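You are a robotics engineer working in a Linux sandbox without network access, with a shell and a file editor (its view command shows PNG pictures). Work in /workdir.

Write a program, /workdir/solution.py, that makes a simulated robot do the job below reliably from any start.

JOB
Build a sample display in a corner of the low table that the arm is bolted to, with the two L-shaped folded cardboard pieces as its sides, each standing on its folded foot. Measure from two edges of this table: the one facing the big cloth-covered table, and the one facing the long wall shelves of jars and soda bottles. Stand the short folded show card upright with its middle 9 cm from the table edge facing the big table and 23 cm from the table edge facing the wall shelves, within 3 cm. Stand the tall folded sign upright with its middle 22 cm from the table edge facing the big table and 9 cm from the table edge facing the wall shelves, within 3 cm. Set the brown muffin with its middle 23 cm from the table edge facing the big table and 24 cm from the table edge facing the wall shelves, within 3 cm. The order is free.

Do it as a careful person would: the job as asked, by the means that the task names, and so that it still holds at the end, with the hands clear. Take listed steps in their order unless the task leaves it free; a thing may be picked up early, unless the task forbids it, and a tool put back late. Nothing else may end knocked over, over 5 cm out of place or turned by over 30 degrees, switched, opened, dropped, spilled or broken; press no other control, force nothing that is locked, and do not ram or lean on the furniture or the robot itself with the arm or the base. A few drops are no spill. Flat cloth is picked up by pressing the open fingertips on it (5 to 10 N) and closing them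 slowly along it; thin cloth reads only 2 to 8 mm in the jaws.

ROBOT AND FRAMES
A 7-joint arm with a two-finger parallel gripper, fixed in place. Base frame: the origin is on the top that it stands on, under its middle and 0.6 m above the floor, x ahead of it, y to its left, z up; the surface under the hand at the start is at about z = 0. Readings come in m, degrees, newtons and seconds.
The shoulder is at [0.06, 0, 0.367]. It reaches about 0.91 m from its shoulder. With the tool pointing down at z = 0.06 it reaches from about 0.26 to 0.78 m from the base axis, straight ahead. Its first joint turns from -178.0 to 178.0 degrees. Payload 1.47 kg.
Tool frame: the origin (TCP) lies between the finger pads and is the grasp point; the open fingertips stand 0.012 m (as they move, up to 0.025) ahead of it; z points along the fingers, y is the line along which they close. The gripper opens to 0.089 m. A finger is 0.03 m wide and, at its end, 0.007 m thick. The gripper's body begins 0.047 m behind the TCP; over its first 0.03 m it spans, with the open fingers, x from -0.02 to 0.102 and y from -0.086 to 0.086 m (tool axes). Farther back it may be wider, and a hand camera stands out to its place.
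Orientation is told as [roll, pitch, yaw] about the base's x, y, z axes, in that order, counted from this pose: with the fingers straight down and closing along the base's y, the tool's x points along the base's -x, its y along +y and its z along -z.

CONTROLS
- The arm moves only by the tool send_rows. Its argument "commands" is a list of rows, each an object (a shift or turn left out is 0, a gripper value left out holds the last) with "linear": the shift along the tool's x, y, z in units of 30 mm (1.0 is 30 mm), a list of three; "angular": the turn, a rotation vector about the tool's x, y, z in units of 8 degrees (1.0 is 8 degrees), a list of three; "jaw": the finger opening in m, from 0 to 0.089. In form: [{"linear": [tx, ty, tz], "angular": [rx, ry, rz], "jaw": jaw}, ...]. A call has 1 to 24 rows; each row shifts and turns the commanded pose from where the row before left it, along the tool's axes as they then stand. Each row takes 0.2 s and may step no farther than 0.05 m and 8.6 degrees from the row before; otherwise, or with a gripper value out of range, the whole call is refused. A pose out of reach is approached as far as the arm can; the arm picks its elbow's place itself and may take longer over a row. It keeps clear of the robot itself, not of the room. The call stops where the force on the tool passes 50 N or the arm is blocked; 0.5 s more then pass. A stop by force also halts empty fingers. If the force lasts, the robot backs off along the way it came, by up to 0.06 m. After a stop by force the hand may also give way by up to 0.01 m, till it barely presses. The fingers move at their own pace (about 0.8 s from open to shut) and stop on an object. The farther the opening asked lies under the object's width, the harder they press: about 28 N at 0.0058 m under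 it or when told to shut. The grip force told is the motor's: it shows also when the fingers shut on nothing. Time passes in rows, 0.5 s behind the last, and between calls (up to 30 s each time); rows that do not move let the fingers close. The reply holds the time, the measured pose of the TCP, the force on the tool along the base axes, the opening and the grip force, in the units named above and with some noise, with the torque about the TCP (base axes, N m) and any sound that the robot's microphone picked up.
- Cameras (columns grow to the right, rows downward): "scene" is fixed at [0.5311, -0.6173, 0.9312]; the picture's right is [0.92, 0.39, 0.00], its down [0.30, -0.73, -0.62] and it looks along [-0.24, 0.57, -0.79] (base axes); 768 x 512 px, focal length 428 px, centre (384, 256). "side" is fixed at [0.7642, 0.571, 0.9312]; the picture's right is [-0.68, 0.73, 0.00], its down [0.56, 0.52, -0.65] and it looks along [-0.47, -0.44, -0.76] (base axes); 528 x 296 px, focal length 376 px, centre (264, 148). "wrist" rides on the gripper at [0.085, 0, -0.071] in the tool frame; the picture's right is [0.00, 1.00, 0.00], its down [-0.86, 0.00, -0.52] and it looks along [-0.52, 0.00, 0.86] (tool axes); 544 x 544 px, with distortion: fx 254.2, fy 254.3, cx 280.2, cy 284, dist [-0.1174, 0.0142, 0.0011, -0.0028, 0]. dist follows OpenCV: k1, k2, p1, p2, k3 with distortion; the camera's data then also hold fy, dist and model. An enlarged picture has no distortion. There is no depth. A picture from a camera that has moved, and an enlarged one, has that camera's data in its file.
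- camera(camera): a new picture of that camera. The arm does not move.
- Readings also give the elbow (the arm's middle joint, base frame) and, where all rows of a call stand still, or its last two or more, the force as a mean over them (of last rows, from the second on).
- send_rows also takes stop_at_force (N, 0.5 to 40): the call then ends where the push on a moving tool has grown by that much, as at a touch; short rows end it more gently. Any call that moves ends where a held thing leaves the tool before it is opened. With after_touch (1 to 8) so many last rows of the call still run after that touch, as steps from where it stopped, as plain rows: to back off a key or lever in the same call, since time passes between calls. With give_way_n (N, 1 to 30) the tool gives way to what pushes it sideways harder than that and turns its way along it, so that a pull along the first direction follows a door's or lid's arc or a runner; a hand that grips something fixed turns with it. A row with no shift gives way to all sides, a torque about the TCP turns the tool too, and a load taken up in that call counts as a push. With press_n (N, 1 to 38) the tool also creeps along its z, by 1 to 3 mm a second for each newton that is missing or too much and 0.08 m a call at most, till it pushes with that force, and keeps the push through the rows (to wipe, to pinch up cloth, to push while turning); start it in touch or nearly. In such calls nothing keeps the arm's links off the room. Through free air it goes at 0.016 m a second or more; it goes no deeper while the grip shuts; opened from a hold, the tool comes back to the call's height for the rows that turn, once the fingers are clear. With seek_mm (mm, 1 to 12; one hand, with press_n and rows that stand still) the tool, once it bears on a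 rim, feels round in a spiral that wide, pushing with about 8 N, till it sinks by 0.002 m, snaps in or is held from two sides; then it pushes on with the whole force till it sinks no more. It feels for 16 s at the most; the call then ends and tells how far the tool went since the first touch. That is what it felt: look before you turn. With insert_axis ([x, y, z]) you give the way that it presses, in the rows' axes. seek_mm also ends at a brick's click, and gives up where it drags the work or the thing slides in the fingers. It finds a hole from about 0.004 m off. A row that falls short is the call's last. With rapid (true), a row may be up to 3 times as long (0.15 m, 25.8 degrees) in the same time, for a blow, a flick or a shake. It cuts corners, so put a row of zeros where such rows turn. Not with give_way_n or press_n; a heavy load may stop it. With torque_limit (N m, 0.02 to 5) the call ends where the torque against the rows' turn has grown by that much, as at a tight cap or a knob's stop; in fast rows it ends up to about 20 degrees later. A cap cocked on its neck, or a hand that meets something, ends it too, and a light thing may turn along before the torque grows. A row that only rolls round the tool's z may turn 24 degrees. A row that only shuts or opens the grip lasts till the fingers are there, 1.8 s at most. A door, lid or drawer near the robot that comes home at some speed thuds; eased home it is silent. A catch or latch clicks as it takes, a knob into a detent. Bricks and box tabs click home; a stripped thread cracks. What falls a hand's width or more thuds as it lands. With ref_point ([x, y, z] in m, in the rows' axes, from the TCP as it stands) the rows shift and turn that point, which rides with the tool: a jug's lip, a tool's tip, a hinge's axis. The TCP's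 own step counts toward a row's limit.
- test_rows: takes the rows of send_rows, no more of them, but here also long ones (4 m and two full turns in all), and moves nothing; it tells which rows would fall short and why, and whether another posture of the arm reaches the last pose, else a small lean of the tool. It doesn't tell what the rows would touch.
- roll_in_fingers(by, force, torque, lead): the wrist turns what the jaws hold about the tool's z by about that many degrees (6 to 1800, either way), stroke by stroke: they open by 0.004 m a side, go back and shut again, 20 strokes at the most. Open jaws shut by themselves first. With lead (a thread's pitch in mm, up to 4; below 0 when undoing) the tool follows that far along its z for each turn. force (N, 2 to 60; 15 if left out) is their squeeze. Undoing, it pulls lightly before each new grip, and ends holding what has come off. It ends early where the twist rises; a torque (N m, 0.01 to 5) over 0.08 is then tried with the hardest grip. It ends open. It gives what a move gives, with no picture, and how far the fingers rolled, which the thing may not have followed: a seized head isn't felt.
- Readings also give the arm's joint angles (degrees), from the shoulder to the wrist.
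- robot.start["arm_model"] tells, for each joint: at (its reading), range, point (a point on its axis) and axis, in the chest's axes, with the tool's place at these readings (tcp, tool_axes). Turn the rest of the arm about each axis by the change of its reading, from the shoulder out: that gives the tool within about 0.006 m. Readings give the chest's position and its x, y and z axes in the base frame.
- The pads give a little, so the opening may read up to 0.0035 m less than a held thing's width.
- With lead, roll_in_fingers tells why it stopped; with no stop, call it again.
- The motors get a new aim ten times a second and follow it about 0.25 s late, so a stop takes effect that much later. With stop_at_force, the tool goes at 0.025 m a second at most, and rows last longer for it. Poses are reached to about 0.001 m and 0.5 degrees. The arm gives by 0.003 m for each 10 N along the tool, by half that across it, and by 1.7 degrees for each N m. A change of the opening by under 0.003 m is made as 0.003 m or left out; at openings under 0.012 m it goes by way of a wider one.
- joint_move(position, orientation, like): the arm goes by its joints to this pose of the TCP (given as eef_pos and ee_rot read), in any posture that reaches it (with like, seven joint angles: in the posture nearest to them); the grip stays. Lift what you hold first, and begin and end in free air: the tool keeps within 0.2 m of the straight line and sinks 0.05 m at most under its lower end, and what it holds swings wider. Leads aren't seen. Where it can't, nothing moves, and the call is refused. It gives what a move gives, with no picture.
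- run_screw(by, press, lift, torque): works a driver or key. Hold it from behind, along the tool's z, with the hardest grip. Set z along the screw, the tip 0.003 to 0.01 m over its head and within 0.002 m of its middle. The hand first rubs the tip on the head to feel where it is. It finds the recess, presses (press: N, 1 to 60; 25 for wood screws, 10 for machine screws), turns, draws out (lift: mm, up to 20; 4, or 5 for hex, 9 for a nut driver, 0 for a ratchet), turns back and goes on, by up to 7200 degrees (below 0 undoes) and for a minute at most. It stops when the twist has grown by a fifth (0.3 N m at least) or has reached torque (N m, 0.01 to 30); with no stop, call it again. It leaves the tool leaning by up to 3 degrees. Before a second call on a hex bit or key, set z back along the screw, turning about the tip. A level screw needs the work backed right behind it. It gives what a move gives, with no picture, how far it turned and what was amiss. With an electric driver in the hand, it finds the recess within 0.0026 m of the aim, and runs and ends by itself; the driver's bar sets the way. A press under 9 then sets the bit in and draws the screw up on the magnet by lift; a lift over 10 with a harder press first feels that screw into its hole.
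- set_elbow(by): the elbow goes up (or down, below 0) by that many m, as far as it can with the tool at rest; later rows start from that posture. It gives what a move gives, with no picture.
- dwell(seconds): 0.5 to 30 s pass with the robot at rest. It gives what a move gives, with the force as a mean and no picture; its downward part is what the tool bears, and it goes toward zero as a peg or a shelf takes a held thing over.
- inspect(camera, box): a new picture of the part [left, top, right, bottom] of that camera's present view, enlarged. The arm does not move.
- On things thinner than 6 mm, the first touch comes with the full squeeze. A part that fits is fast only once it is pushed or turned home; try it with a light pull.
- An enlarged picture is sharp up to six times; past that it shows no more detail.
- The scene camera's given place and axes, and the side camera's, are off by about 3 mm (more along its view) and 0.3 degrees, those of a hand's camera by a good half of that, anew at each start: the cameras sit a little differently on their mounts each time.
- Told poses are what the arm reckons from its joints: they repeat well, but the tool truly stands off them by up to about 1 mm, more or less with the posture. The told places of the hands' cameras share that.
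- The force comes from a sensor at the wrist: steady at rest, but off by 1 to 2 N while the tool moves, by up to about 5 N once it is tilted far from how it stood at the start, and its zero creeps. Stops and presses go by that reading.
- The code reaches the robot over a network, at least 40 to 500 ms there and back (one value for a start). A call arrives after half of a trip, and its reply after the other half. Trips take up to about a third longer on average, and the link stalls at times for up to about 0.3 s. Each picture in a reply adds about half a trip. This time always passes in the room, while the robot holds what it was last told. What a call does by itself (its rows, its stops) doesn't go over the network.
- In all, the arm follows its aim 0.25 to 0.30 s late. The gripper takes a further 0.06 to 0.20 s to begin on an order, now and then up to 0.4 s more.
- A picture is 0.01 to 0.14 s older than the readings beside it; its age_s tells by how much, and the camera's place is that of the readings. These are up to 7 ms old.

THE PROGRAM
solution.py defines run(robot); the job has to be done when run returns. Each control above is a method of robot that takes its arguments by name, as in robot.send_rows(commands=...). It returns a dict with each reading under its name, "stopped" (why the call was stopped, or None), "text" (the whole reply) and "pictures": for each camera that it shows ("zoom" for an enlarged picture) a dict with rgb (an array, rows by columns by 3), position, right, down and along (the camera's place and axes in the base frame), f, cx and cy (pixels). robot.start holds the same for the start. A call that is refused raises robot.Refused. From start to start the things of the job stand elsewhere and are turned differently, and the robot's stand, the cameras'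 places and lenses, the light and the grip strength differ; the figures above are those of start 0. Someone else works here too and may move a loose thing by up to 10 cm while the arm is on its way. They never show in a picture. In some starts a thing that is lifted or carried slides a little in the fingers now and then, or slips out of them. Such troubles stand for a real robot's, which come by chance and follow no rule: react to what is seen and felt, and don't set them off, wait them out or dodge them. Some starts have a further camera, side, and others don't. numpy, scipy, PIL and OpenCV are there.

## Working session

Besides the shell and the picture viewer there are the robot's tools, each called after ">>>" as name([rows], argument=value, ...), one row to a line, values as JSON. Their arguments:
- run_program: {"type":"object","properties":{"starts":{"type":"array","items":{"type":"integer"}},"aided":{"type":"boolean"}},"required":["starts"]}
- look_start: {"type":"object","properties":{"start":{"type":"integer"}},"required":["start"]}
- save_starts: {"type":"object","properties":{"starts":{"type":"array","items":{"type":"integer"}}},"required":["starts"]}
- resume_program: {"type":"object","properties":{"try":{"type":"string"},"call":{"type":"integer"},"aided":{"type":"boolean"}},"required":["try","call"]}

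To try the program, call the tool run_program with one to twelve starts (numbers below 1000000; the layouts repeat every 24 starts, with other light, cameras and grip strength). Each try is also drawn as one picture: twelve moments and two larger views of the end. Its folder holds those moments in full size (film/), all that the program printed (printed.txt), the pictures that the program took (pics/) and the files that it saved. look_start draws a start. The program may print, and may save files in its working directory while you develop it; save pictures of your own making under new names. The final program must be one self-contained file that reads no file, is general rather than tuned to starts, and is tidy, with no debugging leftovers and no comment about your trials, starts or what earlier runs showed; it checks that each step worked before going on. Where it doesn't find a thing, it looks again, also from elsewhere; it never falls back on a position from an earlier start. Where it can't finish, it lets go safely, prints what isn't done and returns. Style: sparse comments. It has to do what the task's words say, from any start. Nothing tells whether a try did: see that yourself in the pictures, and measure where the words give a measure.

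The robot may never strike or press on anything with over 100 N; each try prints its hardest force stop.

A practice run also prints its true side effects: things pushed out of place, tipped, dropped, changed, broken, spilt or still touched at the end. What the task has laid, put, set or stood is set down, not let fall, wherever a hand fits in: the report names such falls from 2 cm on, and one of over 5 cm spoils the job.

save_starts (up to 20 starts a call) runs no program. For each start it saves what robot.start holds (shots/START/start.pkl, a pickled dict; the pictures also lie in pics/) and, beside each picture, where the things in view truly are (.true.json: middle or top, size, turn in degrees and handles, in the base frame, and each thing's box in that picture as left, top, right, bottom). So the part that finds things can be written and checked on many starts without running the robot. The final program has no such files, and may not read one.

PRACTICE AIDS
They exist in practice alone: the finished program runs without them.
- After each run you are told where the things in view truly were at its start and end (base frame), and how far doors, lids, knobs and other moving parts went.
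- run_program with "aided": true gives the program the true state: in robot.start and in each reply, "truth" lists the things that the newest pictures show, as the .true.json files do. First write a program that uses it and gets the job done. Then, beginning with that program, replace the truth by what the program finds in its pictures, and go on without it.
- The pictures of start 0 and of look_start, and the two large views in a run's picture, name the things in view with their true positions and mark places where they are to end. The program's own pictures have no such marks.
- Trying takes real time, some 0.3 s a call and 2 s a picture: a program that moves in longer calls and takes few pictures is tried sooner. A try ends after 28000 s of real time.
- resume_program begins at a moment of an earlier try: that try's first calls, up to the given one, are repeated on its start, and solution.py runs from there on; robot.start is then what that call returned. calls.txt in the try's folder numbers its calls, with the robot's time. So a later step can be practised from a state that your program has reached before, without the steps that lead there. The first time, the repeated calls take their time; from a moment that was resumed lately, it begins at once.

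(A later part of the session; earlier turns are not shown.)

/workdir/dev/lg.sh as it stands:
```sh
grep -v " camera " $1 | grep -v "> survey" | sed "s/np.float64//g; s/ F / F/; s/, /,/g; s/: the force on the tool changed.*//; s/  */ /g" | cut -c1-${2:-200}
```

```bash
cd /workdir/dev && sh lg.sh ../runs/012_start2/log.txt 160 | head -48 | sed 's/ q \[[^]]*\]//' | grep -v "send_ 1 \|EXTRA"; grep " camera wrist" ../runs/012_start2/log.txt | head -20 | cut -d' ' -f1 | tr '\n' ' '
```

```text
1 send_ 7 t 2.1 [0.356,0.158,0.384] [0.0,0.0,0.0] F[-0.2,0.1,0.2] w 0.0888 g 0.0 
2 send_ 6 t 4.0 [0.356,0.158,0.48] [0.0,0.0,0.0] F[-0.2,0.1,0.0] w 0.0888 g 0.0 
3 joint 0 t 7.7 [0.453,0.148,0.5] [0.1,0.1,-159.3] F[-0.1,0.2,0.1] w 0.0888 g 0.1 
5 joint 0 t 10.3 [0.316,0.333,0.5] [0.0,0.0,-127.3] F[-0.1,0.2,-0.5] w 0.0888 g 0.0 
7 joint 0 t 12.0 [0.099,0.418,0.5] [0.3,-0.2,-95.1] F[0.0,-0.2,0.2] w 0.0888 g 0.1 
11 joint 0 t 20.1 [0.298,0.199,0.48] [-0.2,-23.8,-180.0] F[-0.1,0.2,0.0] w 0.0888 g 0.0 
12 test {'stopped': None,'text': 'every row is in reach','every row is in reach': '','pictures': {}}
 > next_move ('muffin',(3.6),'tilt',-24,[[0.2,0.14,3.14],[0.34,0.35,3.31]])
16 send_ 7 t 24.9 [0.244,0.153,0.36] [-0.1,-24.0,-180.0] F[0.0,0.4,0.2] w 0.084 g 0.1 
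18 send_ 13 t 28.7 [0.23,0.142,0.099] [-0.1,-24.1,-179.9] F[0.1,0.1,-0.2] w 0.084 g 0.0 
 > sight ('muffin',[0.0023,-0.0023,0.0],[0.204,0.14,0.0],([0.202,0.142,0.025],51.0,0,[0.0,0.05]))
20 send_ 4 t 30.5 [0.232,0.14,0.099] [-0.1,-24.1,-179.9] F[0.0,0.2,-0.2] w 0.084 g 0.1 
21 send_ 17 5 t 34.6 [0.204,0.14,0.035] [-0.1,-24.1,-179.9] F[0.0,0.3,0.2] w 0.084 g 0.0 
22 dwell 0 t 36.3 [0.204,0.14,0.035] [-0.1,-24.1,-179.9] F[0.02,0.38,0.2] w 0.084 g 0.1 
 > sight ('muffin',[0.0015,0.0,0.0],[0.206,0.14,0.0],([0.202,0.142,0.025],51.0,0,[0.0,0.05]))
27 send_ 4 t 43.0 [0.204,0.14,0.05] [-1.3,-24.1,-179.9] F[0.1,-0.1,-1.2] w 0.0547 g 1.4 
28 dwell 0 t 44.7 [0.204,0.14,0.05] [-1.1,-24.4,-179.9] F[-0.14,-0.03,-0.64] w 0.0547 g 1.4 
 > seen_offset (0.0012,[0.204,0.14,0.015],([0.2,0.14,0.036],None,None,None))
 INJECT muffin
30 send_ 11 t 50.1 [0.273,0.246,0.05] [0.0,-24.7,-174.9] F[0.4,0.1,-0.1] w 0.0552 g 3.6 
31 dwell 0 t 51.8 [0.273,0.246,0.05] [0.1,-24.7,-175.1] F[0.11,0.1,-0.22] w 0.056 g 4.3 
 > seen_offset (0.0038,[0.272,0.246,0.015],([0.264,0.242,0.04],None,None,None))
33 send_ 11 t 55.6 [0.341,0.353,0.051] [-0.5,-24.0,-170.2] F[-0.3,0.3,-0.7] w 0.0592 g 7.4 
34 dwell 0 t 57.2 [0.342,0.353,0.05] [-0.3,-23.7,-169.9] F[-0.22,0.22,-0.59] w 0.0608 g 5.7 
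 > seen_offset (0.0188,[0.342,0.353,0.015],([0.357,0.35,0.059],None,None,None))
36 send_ 12 2.5 t 58.6 [0.341,0.353,0.05] [0.2,-22.7,-170.0] F[0.3,0.4,-1.0] w 0.0477 g 4.2 stopped in row 1
37 dwell 0 t 60.2 [0.342,0.353,0.051] [0.8,-23.5,-169.1] F[-0.31,0.15,-0.57] w 0.0595 g 4.3 
38 send_ 12 2.5 t 63.3 [0.34,0.351,0.033] [-0.1,-25.5,-170.1] F[-1.3,0.3,-1.1] w 0.0608 g 5.3 
40 send_ 7 t 66.7 [0.371,0.356,0.097] [-0.1,-24.8,-170.1] F[-0.3,0.2,-0.8] w 0.084 g 0.1 
41 send_ 14 t 70.2 [0.379,0.356,0.48] [-0.3,-25.1,-170.3] F[-0.2,-0.7,-0.6] w 0.0832 g 0.0 
42 joint 0 t 71.9 [0.452,0.15,0.5] [-0.2,0.0,-159.1] F[-0.3,0.3,-1.0] w 0.0832 g 0.1 
44 joint 0 t 73.8 [0.312,0.336,0.5] [0.1,-0.2,-126.8] F[-0.4,0.8,-1.5] w 0.0835 g 0.2 
46 joint 0 t 75.6 [0.096,0.418,0.499] [-0.1,0.0,-94.9] F[0.5,-0.1,-1.3] w 0.0832 g 0.2 
50 joint 0 t 81.7 [-0.038,0.367,0.52] [0.0,0.4,-75.4] F[0.0,0.2,-1.9] w 0.0832 g 0.1 
52 joint 0 t 84.3 [0.233,0.448,0.48] [0.0,0.4,-111.0] F[0.3,0.1,-0.9] w 0.0832 g 0.0 
54 joint 0 t 86.0 [0.443,0.287,0.48] [-0.3,0.0,-143.1] F[-0.3,-0.3,-0.1] w 0.0835 g 0.0 
56 joint 0 t 89.1 [0.44,0.007,0.519] [0.1,0.1,-179.1] F[0.0,0.1,0.2] w 0.0835 g 0.0 
60 joint 0 t 95.8 [0.355,0.056,0.549] [-0.1,0.1,-169.1] F[-0.1,-0.1,-0.1] w 0.0835 g 0.1 
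62 joint 0 t 97.5 [0.28,0.205,0.549] [0.2,0.0,-136.8] F[0.2,0.0,-0.1] w 0.0835 g 0.1 
64 joint 0 t 99.3 [0.166,0.344,0.55] [0.2,-0.1,-107.0] F[-0.1,-0.2,0.0] w 0.0835 g 0.0 
69 joint 0 t 107.9 [0.15,0.307,0.48] [-9.9,-0.2,-90.1] F[0.0,0.1,0.0] w 0.0835 g 0.0 
70 test {'stopped': None,'text': 'every row is in reach','every row is in reach': '','pictures': {}}
4 6 8 14 17 19 23 29 32 35 43 45 47 51 53 55 57 61 63 65 
```

```bash
cd /workdir/dev && ls -la && cat build.sh && wc -l a_head.py b_see.py c_plan.py d_act.py
```

```text
total 41932
drwxr-xr-x 2 agent agent    4096 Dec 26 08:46 .
drwxr-xr-x 7 agent agent    4096 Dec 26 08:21 ..
-rw-r--r-- 1 agent agent    4452 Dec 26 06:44 a_head.py
-rw-r--r-- 1 agent agent   17417 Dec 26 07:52 b_see.py
-rw-r--r-- 1 agent agent     338 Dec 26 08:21 build.sh
-rw-r--r-- 1 agent agent   12488 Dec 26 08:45 c_plan.py
-rw-r--r-- 1 agent agent    1943 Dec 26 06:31 calib.py
-rw-r--r-- 1 agent agent     641 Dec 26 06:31 calib2.py
-rw-r--r-- 1 agent agent    1086 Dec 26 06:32 calib3.py
-rw-r--r-- 1 agent agent     624 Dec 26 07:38 chk.py
-rw-r--r-- 1 agent agent     900 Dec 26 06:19 common.py
-rw-r--r-- 1 agent agent   13434 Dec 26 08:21 d_act.py
-rw-r--r-- 1 agent agent    1548 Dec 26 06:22 exp_base.py
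-rw-r--r-- 1 agent agent     158 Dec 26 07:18 lg.sh
-rw-r--r-- 1 agent agent   47791 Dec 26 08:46 lib.py
-rw-r--r-- 1 agent agent   20415 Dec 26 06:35 lib2.py
-rw-r--r-- 1 agent agent  467431 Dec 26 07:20 m.png
-rw-r--r-- 1 agent agent 3437951 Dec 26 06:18 m0.png
-rw-r--r-- 1 agent agent 3492900 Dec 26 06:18 m1.png
-rw-r--r-- 1 agent agent 3422594 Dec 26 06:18 m2.png
-rw-r--r-- 1 agent agent 3298047 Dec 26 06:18 m3.png
-rw-r--r-- 1 agent agent     569 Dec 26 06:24 mont.py
-rw-r--r-- 1 agent agent  446744 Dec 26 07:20 o_0.png
-rw-r--r-- 1 agent agent  443831 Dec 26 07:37 o_0_0.png
-rw-r--r-- 1 agent agent  454151 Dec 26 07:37 o_0_1.png
-rw-r--r-- 1 agent agent  427956 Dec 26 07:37 o_0_2.png
-rw-r--r-- 1 agent agent  457194 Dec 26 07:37 o_0_3.png
-rw-r--r-- 1 agent agent  204854 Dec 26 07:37 o_0_4.png
-rw-r--r-- 1 agent agent   28218 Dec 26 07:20 o_1.png
-rw-r--r-- 1 agent agent  495641 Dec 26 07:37 o_10_0.png
-rw-r--r-- 1 agent agent  490518 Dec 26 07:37 o_10_1.png
-rw-r--r-- 1 agent agent  492104 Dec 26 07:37 o_10_2.png
-rw-r--r-- 1 agent agent  520566 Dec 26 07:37 o_10_3.png
-rw-r--r-- 1 agent agent  213331 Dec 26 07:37 o_10_4.png
-rw-r--r-- 1 agent agent  418038 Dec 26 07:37 o_14_0.png
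-rw-r--r-- 1 agent agent  452324 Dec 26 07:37 o_14_1.png
-rw-r--r-- 1 agent agent  436602 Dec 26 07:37 o_14_2.png
-rw-r--r-- 1 agent agent  465787 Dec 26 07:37 o_14_3.png
-rw-r--r-- 1 agent agent  210351 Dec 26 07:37 o_14_4.png
-rw-r--r-- 1 agent agent  445019 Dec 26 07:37 o_17_0.png
-rw-r--r-- 1 agent agent  448843 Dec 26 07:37 o_17_1.png
-rw-r--r-- 1 agent agent  460468 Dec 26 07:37 o_17_2.png
-rw-r--r-- 1 agent agent  440847 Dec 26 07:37 o_17_3.png
-rw-r--r-- 1 agent agent  191869 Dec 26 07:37 o_17_4.png
-rw-r--r-- 1 agent agent  517686 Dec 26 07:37 o_19_0.png
-rw-r--r-- 1 agent agent  521938 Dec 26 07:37 o_19_1.png
-rw-r--r-- 1 agent agent  509592 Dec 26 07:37 o_19_2.png
-rw-r--r-- 1 agent agent  423641 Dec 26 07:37 o_19_3.png
-rw-r--r-- 1 agent agent  206008 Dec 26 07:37 o_19_4.png
-rw-r--r-- 1 agent agent  427081 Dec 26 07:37 o_1_0.png
-rw-r--r-- 1 agent agent  421703 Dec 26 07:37 o_1_1.png
-rw-r--r-- 1 agent agent  426800 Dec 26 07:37 o_1_2.png
-rw-r--r-- 1 agent agent  452967 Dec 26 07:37 o_1_3.png
-rw-r--r-- 1 agent agent  208956 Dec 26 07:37 o_1_4.png
-rw-r--r-- 1 agent agent  386728 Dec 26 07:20 o_2.png
-rw-r--r-- 1 agent agent  483520 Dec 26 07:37 o_21_0.png
-rw-r--r-- 1 agent agent  479934 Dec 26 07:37 o_21_1.png
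-rw-r--r-- 1 agent agent  506359 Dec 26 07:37 o_21_2.png
-rw-r--r-- 1 agent agent  464849 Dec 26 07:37 o_21_3.png
-rw-r--r-- 1 agent agent  190563 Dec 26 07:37 o_21_4.png
-rw-r--r-- 1 agent agent  449514 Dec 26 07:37 o_22_0.png
-rw-r--r-- 1 agent agent  463875 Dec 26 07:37 o_22_1.png
-rw-r--r-- 1 agent agent  457997 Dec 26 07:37 o_22_2.png
-rw-r--r-- 1 agent agent  432113 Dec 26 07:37 o_22_3.png
-rw-r--r-- 1 agent agent  188419 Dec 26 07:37 o_22_4.png
-rw-r--r-- 1 agent agent  507251 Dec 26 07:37 o_23_0.png
-rw-r--r-- 1 agent agent  507365 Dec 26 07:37 o_23_1.png
-rw-r--r-- 1 agent agent  488715 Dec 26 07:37 o_23_2.png
-rw-r--r-- 1 agent agent  443146 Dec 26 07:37 o_23_3.png
-rw-r--r-- 1 agent agent  223997 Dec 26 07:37 o_23_4.png
-rw-r--r-- 1 agent agent   26662 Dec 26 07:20 o_3.png
-rw-r--r-- 1 agent agent  437602 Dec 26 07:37 o_7_0.png
-rw-r--r-- 1 agent agent  454184 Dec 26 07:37 o_7_1.png
-rw-r--r-- 1 agent agent  465342 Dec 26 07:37 o_7_2.png
-rw-r--r-- 1 agent agent  428948 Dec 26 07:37 o_7_3.png
-rw-r--r-- 1 agent agent  198024 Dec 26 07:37 o_7_4.png
-rw-r--r-- 1 agent agent  488567 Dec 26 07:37 o_8_0.png
-rw-r--r-- 1 agent agent  504329 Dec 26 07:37 o_8_1.png
-rw-r--r-- 1 agent agent  494166 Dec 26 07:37 o_8_2.png
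-rw-r--r-- 1 agent agent  448798 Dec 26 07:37 o_8_3.png
-rw-r--r-- 1 agent agent  213577 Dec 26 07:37 o_8_4.png
-rw-r--r-- 1 agent agent  452375 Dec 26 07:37 o_9_0.png
-rw-r--r-- 1 agent agent  476003 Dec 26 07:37 o_9_1.png
-rw-r--r-- 1 agent agent  447445 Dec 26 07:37 o_9_2.png
-rw-r--r-- 1 agent agent  462924 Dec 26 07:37 o_9_3.png
-rw-r--r-- 1 agent agent  221569 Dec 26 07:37 o_9_4.png
-rw-r--r-- 1 agent agent    3869 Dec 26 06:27 p0.py
-rw-r--r-- 1 agent agent 2756934 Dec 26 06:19 r.png
-rw-r--r-- 1 agent agent    1034 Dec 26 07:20 runlib.py
-rw-r--r-- 1 agent agent     419 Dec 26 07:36 t_alarm.py
-rw-r--r-- 1 agent agent     422 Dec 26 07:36 t_alarm2.py
-rw-r--r-- 1 agent agent     849 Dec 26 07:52 t_force.py
-rw-r--r-- 1 agent agent     738 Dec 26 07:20 t_hand.py
-rw-r--r-- 1 agent agent     638 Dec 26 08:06 t_mv.py
-rw-r--r-- 1 agent agent    1364 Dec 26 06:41 t_plan.py
-rw-r--r-- 1 agent agent     784 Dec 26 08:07 t_plan2.py
-rw-r--r-- 1 agent agent     511 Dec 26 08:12 t_plan3.py
-rw-r--r-- 1 agent agent     420 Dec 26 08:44 t_ref.py
-rw-r--r-- 1 agent agent    1507 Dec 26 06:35 t_see.py
-rw-r--r-- 1 agent agent    1691 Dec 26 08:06 t_up.py
-rw-r--r-- 1 agent agent     600 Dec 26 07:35 t_v.py
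-rw-r--r-- 1 agent agent    2604 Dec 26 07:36 z_debug.py
-rw-r--r-- 1 agent agent     656 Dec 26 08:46 z_inject.py
cd /workdir/dev; cat a_head.py b_see.py c_plan.py d_act.py > lib.py
if [ "$1" = final ]; then cp lib.py ../solution.py; else cat lib.py z_debug.py > ../solution.py; fi
python3 -c "import lib"
if [ "$1" = noside ]; then sed -i 's/^    _run(_Spy(robot))/    robot.start["pictures"].pop("side", None); _run(_Spy(robot))/' ../solution.py; fi
  133 a_head.py
  342 b_see.py
  266 c_plan.py
  293 d_act.py
 1034 total
```

```bash
cd /workdir/dev && cat a_head.py d_act.py
```

```text
"""Build the sample display: show card, sign and muffin in one corner of the low table."""
import itertools
from dataclasses import dataclass

import cv2
import numpy as np
from scipy import ndimage, sparse
from scipy.sparse.csgraph import dijkstra
from scipy.spatial.transform import Rotation, Slerp

# Distances from the edge facing the big table and from the edge facing the wall shelves.
GOALS = {"sign": (0.22, 0.09), "card": (0.09, 0.23), "muffin": (0.23, 0.24)}
TABLE_SIZE = np.array([0.74, 0.72])
CLOTH_OVERHANG = 0.004
FOOT, BOARD, LEAN = 0.071, 0.003, np.radians(10)
OPEN = 0.089
SHOULDER = np.array([0.06, 0.0, 0.367])
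PLATE = ((-0.138, 0.138), (-0.135, 0.218), (0.069, 0.1))
POLE = (-0.1, 0.17)
DOWN = np.diag([-1.0, 1.0, -1.0, 1.0])


class Trouble(Exception):
    """A step did not work; look again and plan anew."""


# ---------------------------------------------------------------- geometry

def unit(angle):
    return np.stack([np.cos(angle), np.sin(angle)], -1)


def wrap(angle):
    return (angle + np.pi) % (2 * np.pi) - np.pi


def at_height(xy, z=0.0):
    xy = np.asarray(xy, float)
    return np.concatenate([xy, np.full(xy.shape[:-1] + (1,), z)], -1)


def frame(place=(0, 0, 0), yaw=0.0, pitch=0.0, roll=0.0):
    m = np.eye(4)
    m[:3, :3] = Rotation.from_euler("xyz", [roll, pitch, yaw]).as_matrix()
    m[:len(place), 3] = place
    return m


def moved(m, points):
    return points @ m[:3, :3].T + m[:3, 3]


def heading(m):
    return np.arctan2(m[1, 0], m[0, 0])


def box(xs, ys, zs):
    return np.array(list(itertools.product(xs, ys, zs)), float)


def rings(profile, n=16):
    return np.vstack([at_height(r * unit(np.arange(n) * 2 * np.pi / n), z) for r, z in profile])


def chain(a, b, radius, n):
    return np.column_stack([np.linspace(a, b, n), np.full(n, radius)])


@dataclass
class Shape:
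    """A thing in its own frame: origin under its middle, z up, a folded foot toward +y."""
    parts: list
    points: np.ndarray
    height: float
    width: float
    edges: np.ndarray = None

    @property
    def folded(self):
        return self.edges is not None


def folded_shape(width, height):
    x, y = width / 2, FOOT / 2
    fold, tip = np.array([0, BOARD / 2 - y, BOARD / 2]), np.array([0, y, BOARD / 2])
    top = np.array([0, fold[1] + height * np.tan(LEAN), height])
    foot = box((-x, x), (-y, y), (0, BOARD))
    panel = np.vstack([end + box((-x, x), (-BOARD / 2, BOARD / 2), (0,)) for end in (fold, top)])
    spine = np.vstack([np.linspace(tip, fold, 5)[:-1], np.linspace(fold, top, int(height / 0.018))])
    points = np.vstack([spine + [s, 0, 0] for s in np.linspace(-x, x, int(width / 0.016))])
    side = np.array([x, 0, 0])
    edges = [(p - side, p + side) for p in (tip, fold, top)]
    edges += [(fold + s, p + s) for p in (tip, top) for s in (side, -side)]
    return Shape([foot, panel], points, height, width, np.array(edges))


def round_shape(*profiles):
    parts = [rings(p) for p in profiles]
    points = np.vstack([rings(p, 10) for p in profiles])
    return Shape(parts, points, points[:, 2].max(), 2 * points[:, 0].max())


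SHAPES = {
    "sign": folded_shape(0.14, 0.306),
    "card": folded_shape(0.10, 0.198),
    "muffin": round_shape([(0.02, 0), (0.026, 0.028)], [(0.0305, 0.029), (0.027, 0.04), (0.014, 0.048)]),
    "apple": round_shape([(0.018, 0), (0.034, 0.018), (0.039, 0.04), (0.033, 0.06), (0.018, 0.069)]),
}


def hand_balls(jaw):
    """Balls (x, y, z, radius) that cover the hand, in the tool frame."""
    balls = [chain((0, 0, -0.12), (0, 0, -0.25), 0.046, 4),
             chain((0.092, 0, -0.082), (0.092, 0, -0.082), 0.025, 1),
             chain((0.068, 0, -0.102), (0.045, 0, -0.118), 0.012, 2),
             chain((-0.046, 0, -0.092), (-0.046, 0, -0.112), 0.022, 2)]
    for s in (-1, 1):
        pad, knuckle = s * (jaw / 2 + 0.005), s * (0.04 + 0.37 * jaw)
        balls += [chain((x, pad, 0.012), (x, pad, -0.02), 0.009, 3) for x in (-0.008, 0.008)]
        balls += [chain((0, pad + s * 0.007, -0.035), (0, knuckle, -0.068), 0.017, 3),
                  chain((0, s * 0.027, -0.073), (0, s * 0.022, -0.11), 0.031, 2)]
    return np.vstack(balls)


def tool_pose(reading):
    roll, pitch, yaw = np.radians(reading["ee_rot"])
    return frame(reading["eef_pos"], yaw, pitch, roll) @ DOWN


STAND_BALLS = np.vstack([chain((*SHOULDER[:2], 0.13), SHOULDER, 0.065, 7),
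                         chain((*POLE, 0.12), (*POLE, 1.0), 0.045, 25)])


# ---------------------------------------------------------------- the arm

ROW_TIME = 0.2


def difference(a, b):
    """Shift and rotation vector that lead from pose a to pose b, in a's axes."""
    m = np.linalg.inv(a) @ b
    return m[:3, 3], Rotation.from_matrix(m[:3, :3]).as_rotvec()


def rows_through(poses):
    steps = (difference(a, b) for a, b in zip(poses, poses[1:]))
    return [{"linear": (shift / 0.03).tolist(), "angular": (np.degrees(turn) / 8).tolist()} for shift, turn in steps]


class Arm:
    def __init__(self, robot):
        self.robot, self.reading = robot, robot.start
        self.aim = self.pose

    @property
    def pose(self):
        return tool_pose(self.reading)

    def _call(self, control, **arguments):
        try:
            return getattr(self.robot, control)(**arguments)
        except self.robot.Refused as refusal:
            raise Trouble(f"the robot refused {control} ({refusal})") from None

    def _arrived(self, reply, aim):
        self.reading = reply
        shift, turn = difference(self.pose, aim)
        there = not reply["stopped"] and np.linalg.norm(shift) < 0.005 and np.linalg.norm(turn) < np.radians(2.5)
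        self.aim = aim if there else self.pose
        return there

    def follow(self, poses, speed=0.18, turn_speed=0.6, **limits):
        """Move through the poses, easing in and out; False if stopped or fallen short."""
        poses = np.array([self.aim, *poses])
        steps = np.linalg.norm([difference(a, b) for a, b in zip(poses, poses[1:])], axis=2)
        times = np.cumsum([0, *(steps / [speed, turn_speed]).max(1).clip(1e-6)])
        turning = Slerp(times, Rotation.from_matrix(poses[:, :3, :3]))
        calls = np.linspace(0, times[-1], int(times[-1] / (20 * ROW_TIME)) + 2)
        for begin, finish in zip(calls, calls[1:]):
            pace = np.array([0.35, 0.7] + [1.0] * max(int(np.ceil((finish - begin) / ROW_TIME)) - 1, 0) + [0.4, 0.0])
            marks = np.minimum(begin + (finish - begin) * np.cumsum(pace) / pace.sum(), times[-1])
            way = np.tile(np.eye(4), (len(marks), 1, 1))
            way[:, :3, :3] = turning(marks).as_matrix()
            way[:, :3, 3] = np.column_stack([np.interp(marks, times, c) for c in poses[:, :3, 3].T])
            if not self._arrived(self._call("send_rows", commands=rows_through([self.aim, *way]), **limits), way[-1]):
                return False
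        return True

    def go(self, poses, **options):
        if not self.follow(poses, **options):
            raise Trouble(f"the arm did not get there ({self.reading['stopped'] or 'it fell short'})")

    def travel(self, pose):
        """Go to a pose at travel height, ending with the elbow up."""
        _, _, bearing, twist = arm_layout(pose[None])
        like = [float(np.degrees(bearing[0])), -15, 0, 105, 0, 85, float(np.degrees(twist[0]))]
        angles = Rotation.from_matrix((pose @ DOWN)[:3, :3]).as_euler("xyz", degrees=True)
        reply = self._call("joint_move", position=pose[:3, 3].tolist(), orientation=angles.tolist(), like=like)
        if not self._arrived(reply, pose):
            raise Trouble("the arm did not get to its travel pose")

    def rise(self):
        """Draw the fingers straight back, then go up to travel height."""
        top, above, hover, _ = way_down(self.aim[None])[0]
        if self.aim[2, 3] < 0.35:
            self.follow([hover], speed=0.1)
            self.follow([above, top])
        elif self.aim[2, 3] < TRAVEL_Z - 0.02:
            self.follow([top])

    def can_reach(self, poses):
        return "every row is in reach" in self._call("test_rows", commands=rows_through([self.aim, *poses]))["text"]

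    def jaw(self, width):
        self.reading = self._call("send_rows", commands=[{"jaw": float(width)}])
        return self.reading["gripper_width"]

    def upward_force(self):
        self.reading = self._call("dwell", seconds=1.0)
        return self.reading["mean force"][2]

    def look(self, camera):
        return View(camera, self._call("camera", camera=camera)["pictures"][camera], self.reading)


# ---------------------------------------------------------------- the job

SURVEYS = ([(-32, 0.42, 0.5), (0, 0.42, 0.5), (32, 0.42, 0.5)],
           [(-52, 0.38, 0.52), (-16, 0.48, 0.48), (16, 0.48, 0.48), (52, 0.38, 0.52)],
           [(-42, 0.3, 0.55), (-10, 0.3, 0.55), (20, 0.36, 0.55), (66, 0.3, 0.55)])
MUFFIN_FORCE = 2.2
LEAST_WEIGHT = {"sign": 0.5, "card": 0.5, "muffin": 0.15}
NAMES = {"sign": "the tall sign", "card": "the short show card", "muffin": "the muffin"}


class Job:
    def __init__(self, robot):
        self.arm = Arm(robot)
        self.first_views = [View(name, picture, robot.start) for name, picture in robot.start["pictures"].items()]
        self.fixed_cameras = [name for name in ("scene", "side") if name in robot.start["pictures"]]
        self.table, self.poses, self.failed_grasps = None, {}, []
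        self.holding, self.empty_force = None, 0.0

    def survey(self):
        """Look over the table, from other places too if need be, and note where the things stand."""
        arm, self.poses = self.arm, {}
        for stations in SURVEYS:
            arm.rise()
            middle = (self.table or rough_table(self.first_views)).centre - SHOULDER[:2]
            bearing = np.arctan2(middle[1], middle[0])
            if wrap(arm_layout(arm.aim[None])[2][0] - bearing) > 0:
                stations = stations[::-1]
            views = []
            for offset, radius, z in stations:
                toward = bearing + np.radians(offset)
                try:
                    arm.travel(frame(at_height(SHOULDER[:2] + radius * unit(toward), z), toward + np.pi) @ DOWN)
                except Trouble as trouble:
                    print(trouble)
                views.append(arm.look("wrist"))
            views += [arm.look(camera) for camera in self.fixed_cameras]
            if self.table is None:
                self.first_views += views
                self.table = find_table(self.first_views)
            if self.table is not None:
                found = find_things([view.read(self.table) for view in views], self.table)
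                if len(found) >= len(self.poses):
                    self.poses = found
                if len(found) == len(SHAPES):
                    return

    def in_place(self, name, tolerance):
        if name not in self.poses:
            return False
        error = place_of(self.poses[name]) - goal_place(self.table, name)
        return np.linalg.norm(error[:2]) < tolerance and (name == "muffin" or abs(wrap(error[2])) < 12 * tolerance)

    def look(self, camera):
        return self.arm.look(camera).read(self.table)

    def check_unmoved(self, *views):
        for name, pose in self.poses.items():
            if name != self.holding and Finder(name, views, {}).gone_from(pose):
                raise Trouble(f"the {name} is no longer where it was")

    def sight(self, name, tolerance):
        """Measure the thing anew from the hand's camera."""
        view = self.look("wrist")
        self.check_unmoved(view)
        finder = Finder(name, [view], self.poses)
        _, pose = finder.refine(self.poses[name], 0.003, 3)
        change = place_of(pose) - place_of(self.poses[name])
        change[2] = wrap(change[2])
        shown, bare = finder.support(pose)
        if np.linalg.norm(change[:2]) > tolerance or abs(change[2]) > 0.15 or shown[0] < 0.1 or bare[0] > 0.15:
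            raise Trouble(f"the {name} is not seen where it is expected")
        self.poses[name] = pose
        return change

    def take(self, move):
        arm, name = self.arm, move.name
        _, above, hover, _ = way_down(frames(move.start[None]) @ move.grip)[0]
        arm.jaw(jaw_for(name))
        self.check_unmoved(self.look("wrist"), self.look("scene"))
        arm.go([above])
        if above[2, 3] - hover[2, 3] > 0.06:
            self.check_unmoved(self.look("wrist"))
        arm.go([hover], speed=0.14)
        move.start = move.start + self.sight(name, 0.015)
        _, _, hover, grasp = way_down(frames(move.start[None]) @ move.grip)[0]
        arm.go([hover])
        arm.go([grasp], speed=0.025, stop_at_force=5)
        self.empty_force = arm.upward_force()
        self.sight(name, 0.008)
        self.holding = name
        if SHAPES[name].folded:
            arm.jaw(0.016)
            if not 0.001 < arm.jaw(0.0) < 0.007:
                raise Trouble(f"the fingers did not close on the {name}'s board")
        else:
            self.squeeze_gently(SHAPES[name].width)

    def squeeze_gently(self, width):
        for opening in np.arange(width + 0.002, width - 0.02, -0.0032):
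            self.arm.jaw(opening)
            if self.arm.reading["grip_force"] > MUFFIN_FORCE:
                return
        if self.arm.reading["grip_force"] < 0.8:
            raise Trouble("the fingers did not find the muffin")

    def table_bears_it(self):
        return self.empty_force - self.arm.upward_force() < LEAST_WEIGHT[self.holding]

    def seen_offset(self, move, view):
        """How far the thing has slid across the fingers; None if it is not between them."""
        held, finder = self.arm.pose @ np.linalg.inv(move.grip), Finder(move.name, [view], self.poses)
        _, (across, up) = finder.climb(lambda x, z: held @ frame((x, 0, z)), [0.005, 0.005], 3)
        shown, bare = finder.support(held @ frame((across, 0, up)))
        return across if shown[0] > 0.1 and bare[0] < 0.15 else None

    def carry(self, move):
        """Carry the thing low over the table, in stretches, checking how it sits in the fingers."""
        arm, name, folded, sunk = self.arm, move.name, SHAPES[move.name].folded, 0.0
        path = subdivide(move.path, 0.01)
        path += np.linspace(1, 0, len(path))[:, None] * (move.start - path[0])
        for stretch in [path[:1]] + np.array_split(path[1:], len(path) // 15 + 1):
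            arm.go(frames(stretch, LIFT + sunk) @ move.grip, speed=0.08, turn_speed=0.45)
            borne, view = self.table_bears_it(), self.look("wrist")
            offset = self.seen_offset(move, view)
            if offset is None or arm.reading["gripper_width"] < 0.001:
                raise Trouble(f"the {name} slipped out of the fingers")
            if abs(offset) > (0.014 if folded else 0.022) or (borne and (sunk or not folded)):
                raise Trouble(f"the {name} no longer sits in the fingers as it was taken")
            if borne:
                sunk = 0.012
                arm.go(frames(stretch[-1:], LIFT + sunk) @ move.grip, speed=0.04)
            self.check_unmoved(view)

    def set_down(self, move):
        """Lower the thing until the table bears it or the hand is below the height at which it took it."""
        lowest = self.arm.aim.copy()
        lowest[2, 3] = move.grip[2, 3] - (0.008 if SHAPES[move.name].folded else 0.002)
        for _ in range(4):
            if self.arm.follow([lowest], speed=0.01, stop_at_force=2.5) or self.table_bears_it():
                return

    def shift(self, move):
        arm = self.arm
        try:
            self.take(move)
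            self.carry(move)
        finally:
            if self.holding and arm.reading["gripper_width"] > 0.001:
                self.set_down(move)
                arm.jaw(jaw_for(move.name))
            self.holding = None
            arm.rise()

    def next_move(self, todo):
        """The best planned move that the arm confirms it can make; the arm is then over its start."""
        for move in plan_moves(self.table, self.poses, todo):
            first, last = way_down(frames(np.array([move.start, move.end])) @ move.grip)
            path = subdivide(move.path, max(path_length(move.path).sum() / 14, 0.02))
            if sum(np.allclose(first[-1], grasp, atol=0.03) for grasp in self.failed_grasps) >= 2:
                continue
            try:
                self.arm.travel(first[0])
                if self.arm.can_reach([*first[1:], *(frames(path, LIFT) @ move.grip), *last[:0:-1]]):
                    return move
            except Trouble as trouble:
                print(trouble)
        return None

    def work(self):
        for attempt in range(16):
            self.survey()
            todo = [name for name in GOALS if name in self.poses and not self.in_place(name, 0.013)]
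            move = self.next_move(todo) if todo and attempt < 15 else None
            if move is None:
                return
            try:
                self.shift(move)
            except Trouble as trouble:
                print(f"{trouble}; looking again")
                self.failed_grasps.append(frames(move.start[None])[0] @ move.grip)

    def report(self):
        if self.table is None:
            print("Not done: the table's edges were not found.")
            return
        for name, label in NAMES.items():
            if name not in self.poses:
                print(f"Not done: {label} was not found standing on the table.")
                continue
            big, shelves = 100 * self.table.inset(self.poses[name][:2, 3])[:2]
            print(f"{'Done' if self.in_place(name, 0.028) else 'Not done'}: {label} stands {big:.1f} cm from "
                  f"the big table's side and {shelves:.1f} cm from the shelves' side.")


def run(robot):
    job = Job(robot)
    try:
        job.work()
    except Trouble as trouble:
        print(trouble)
    job.report()
```

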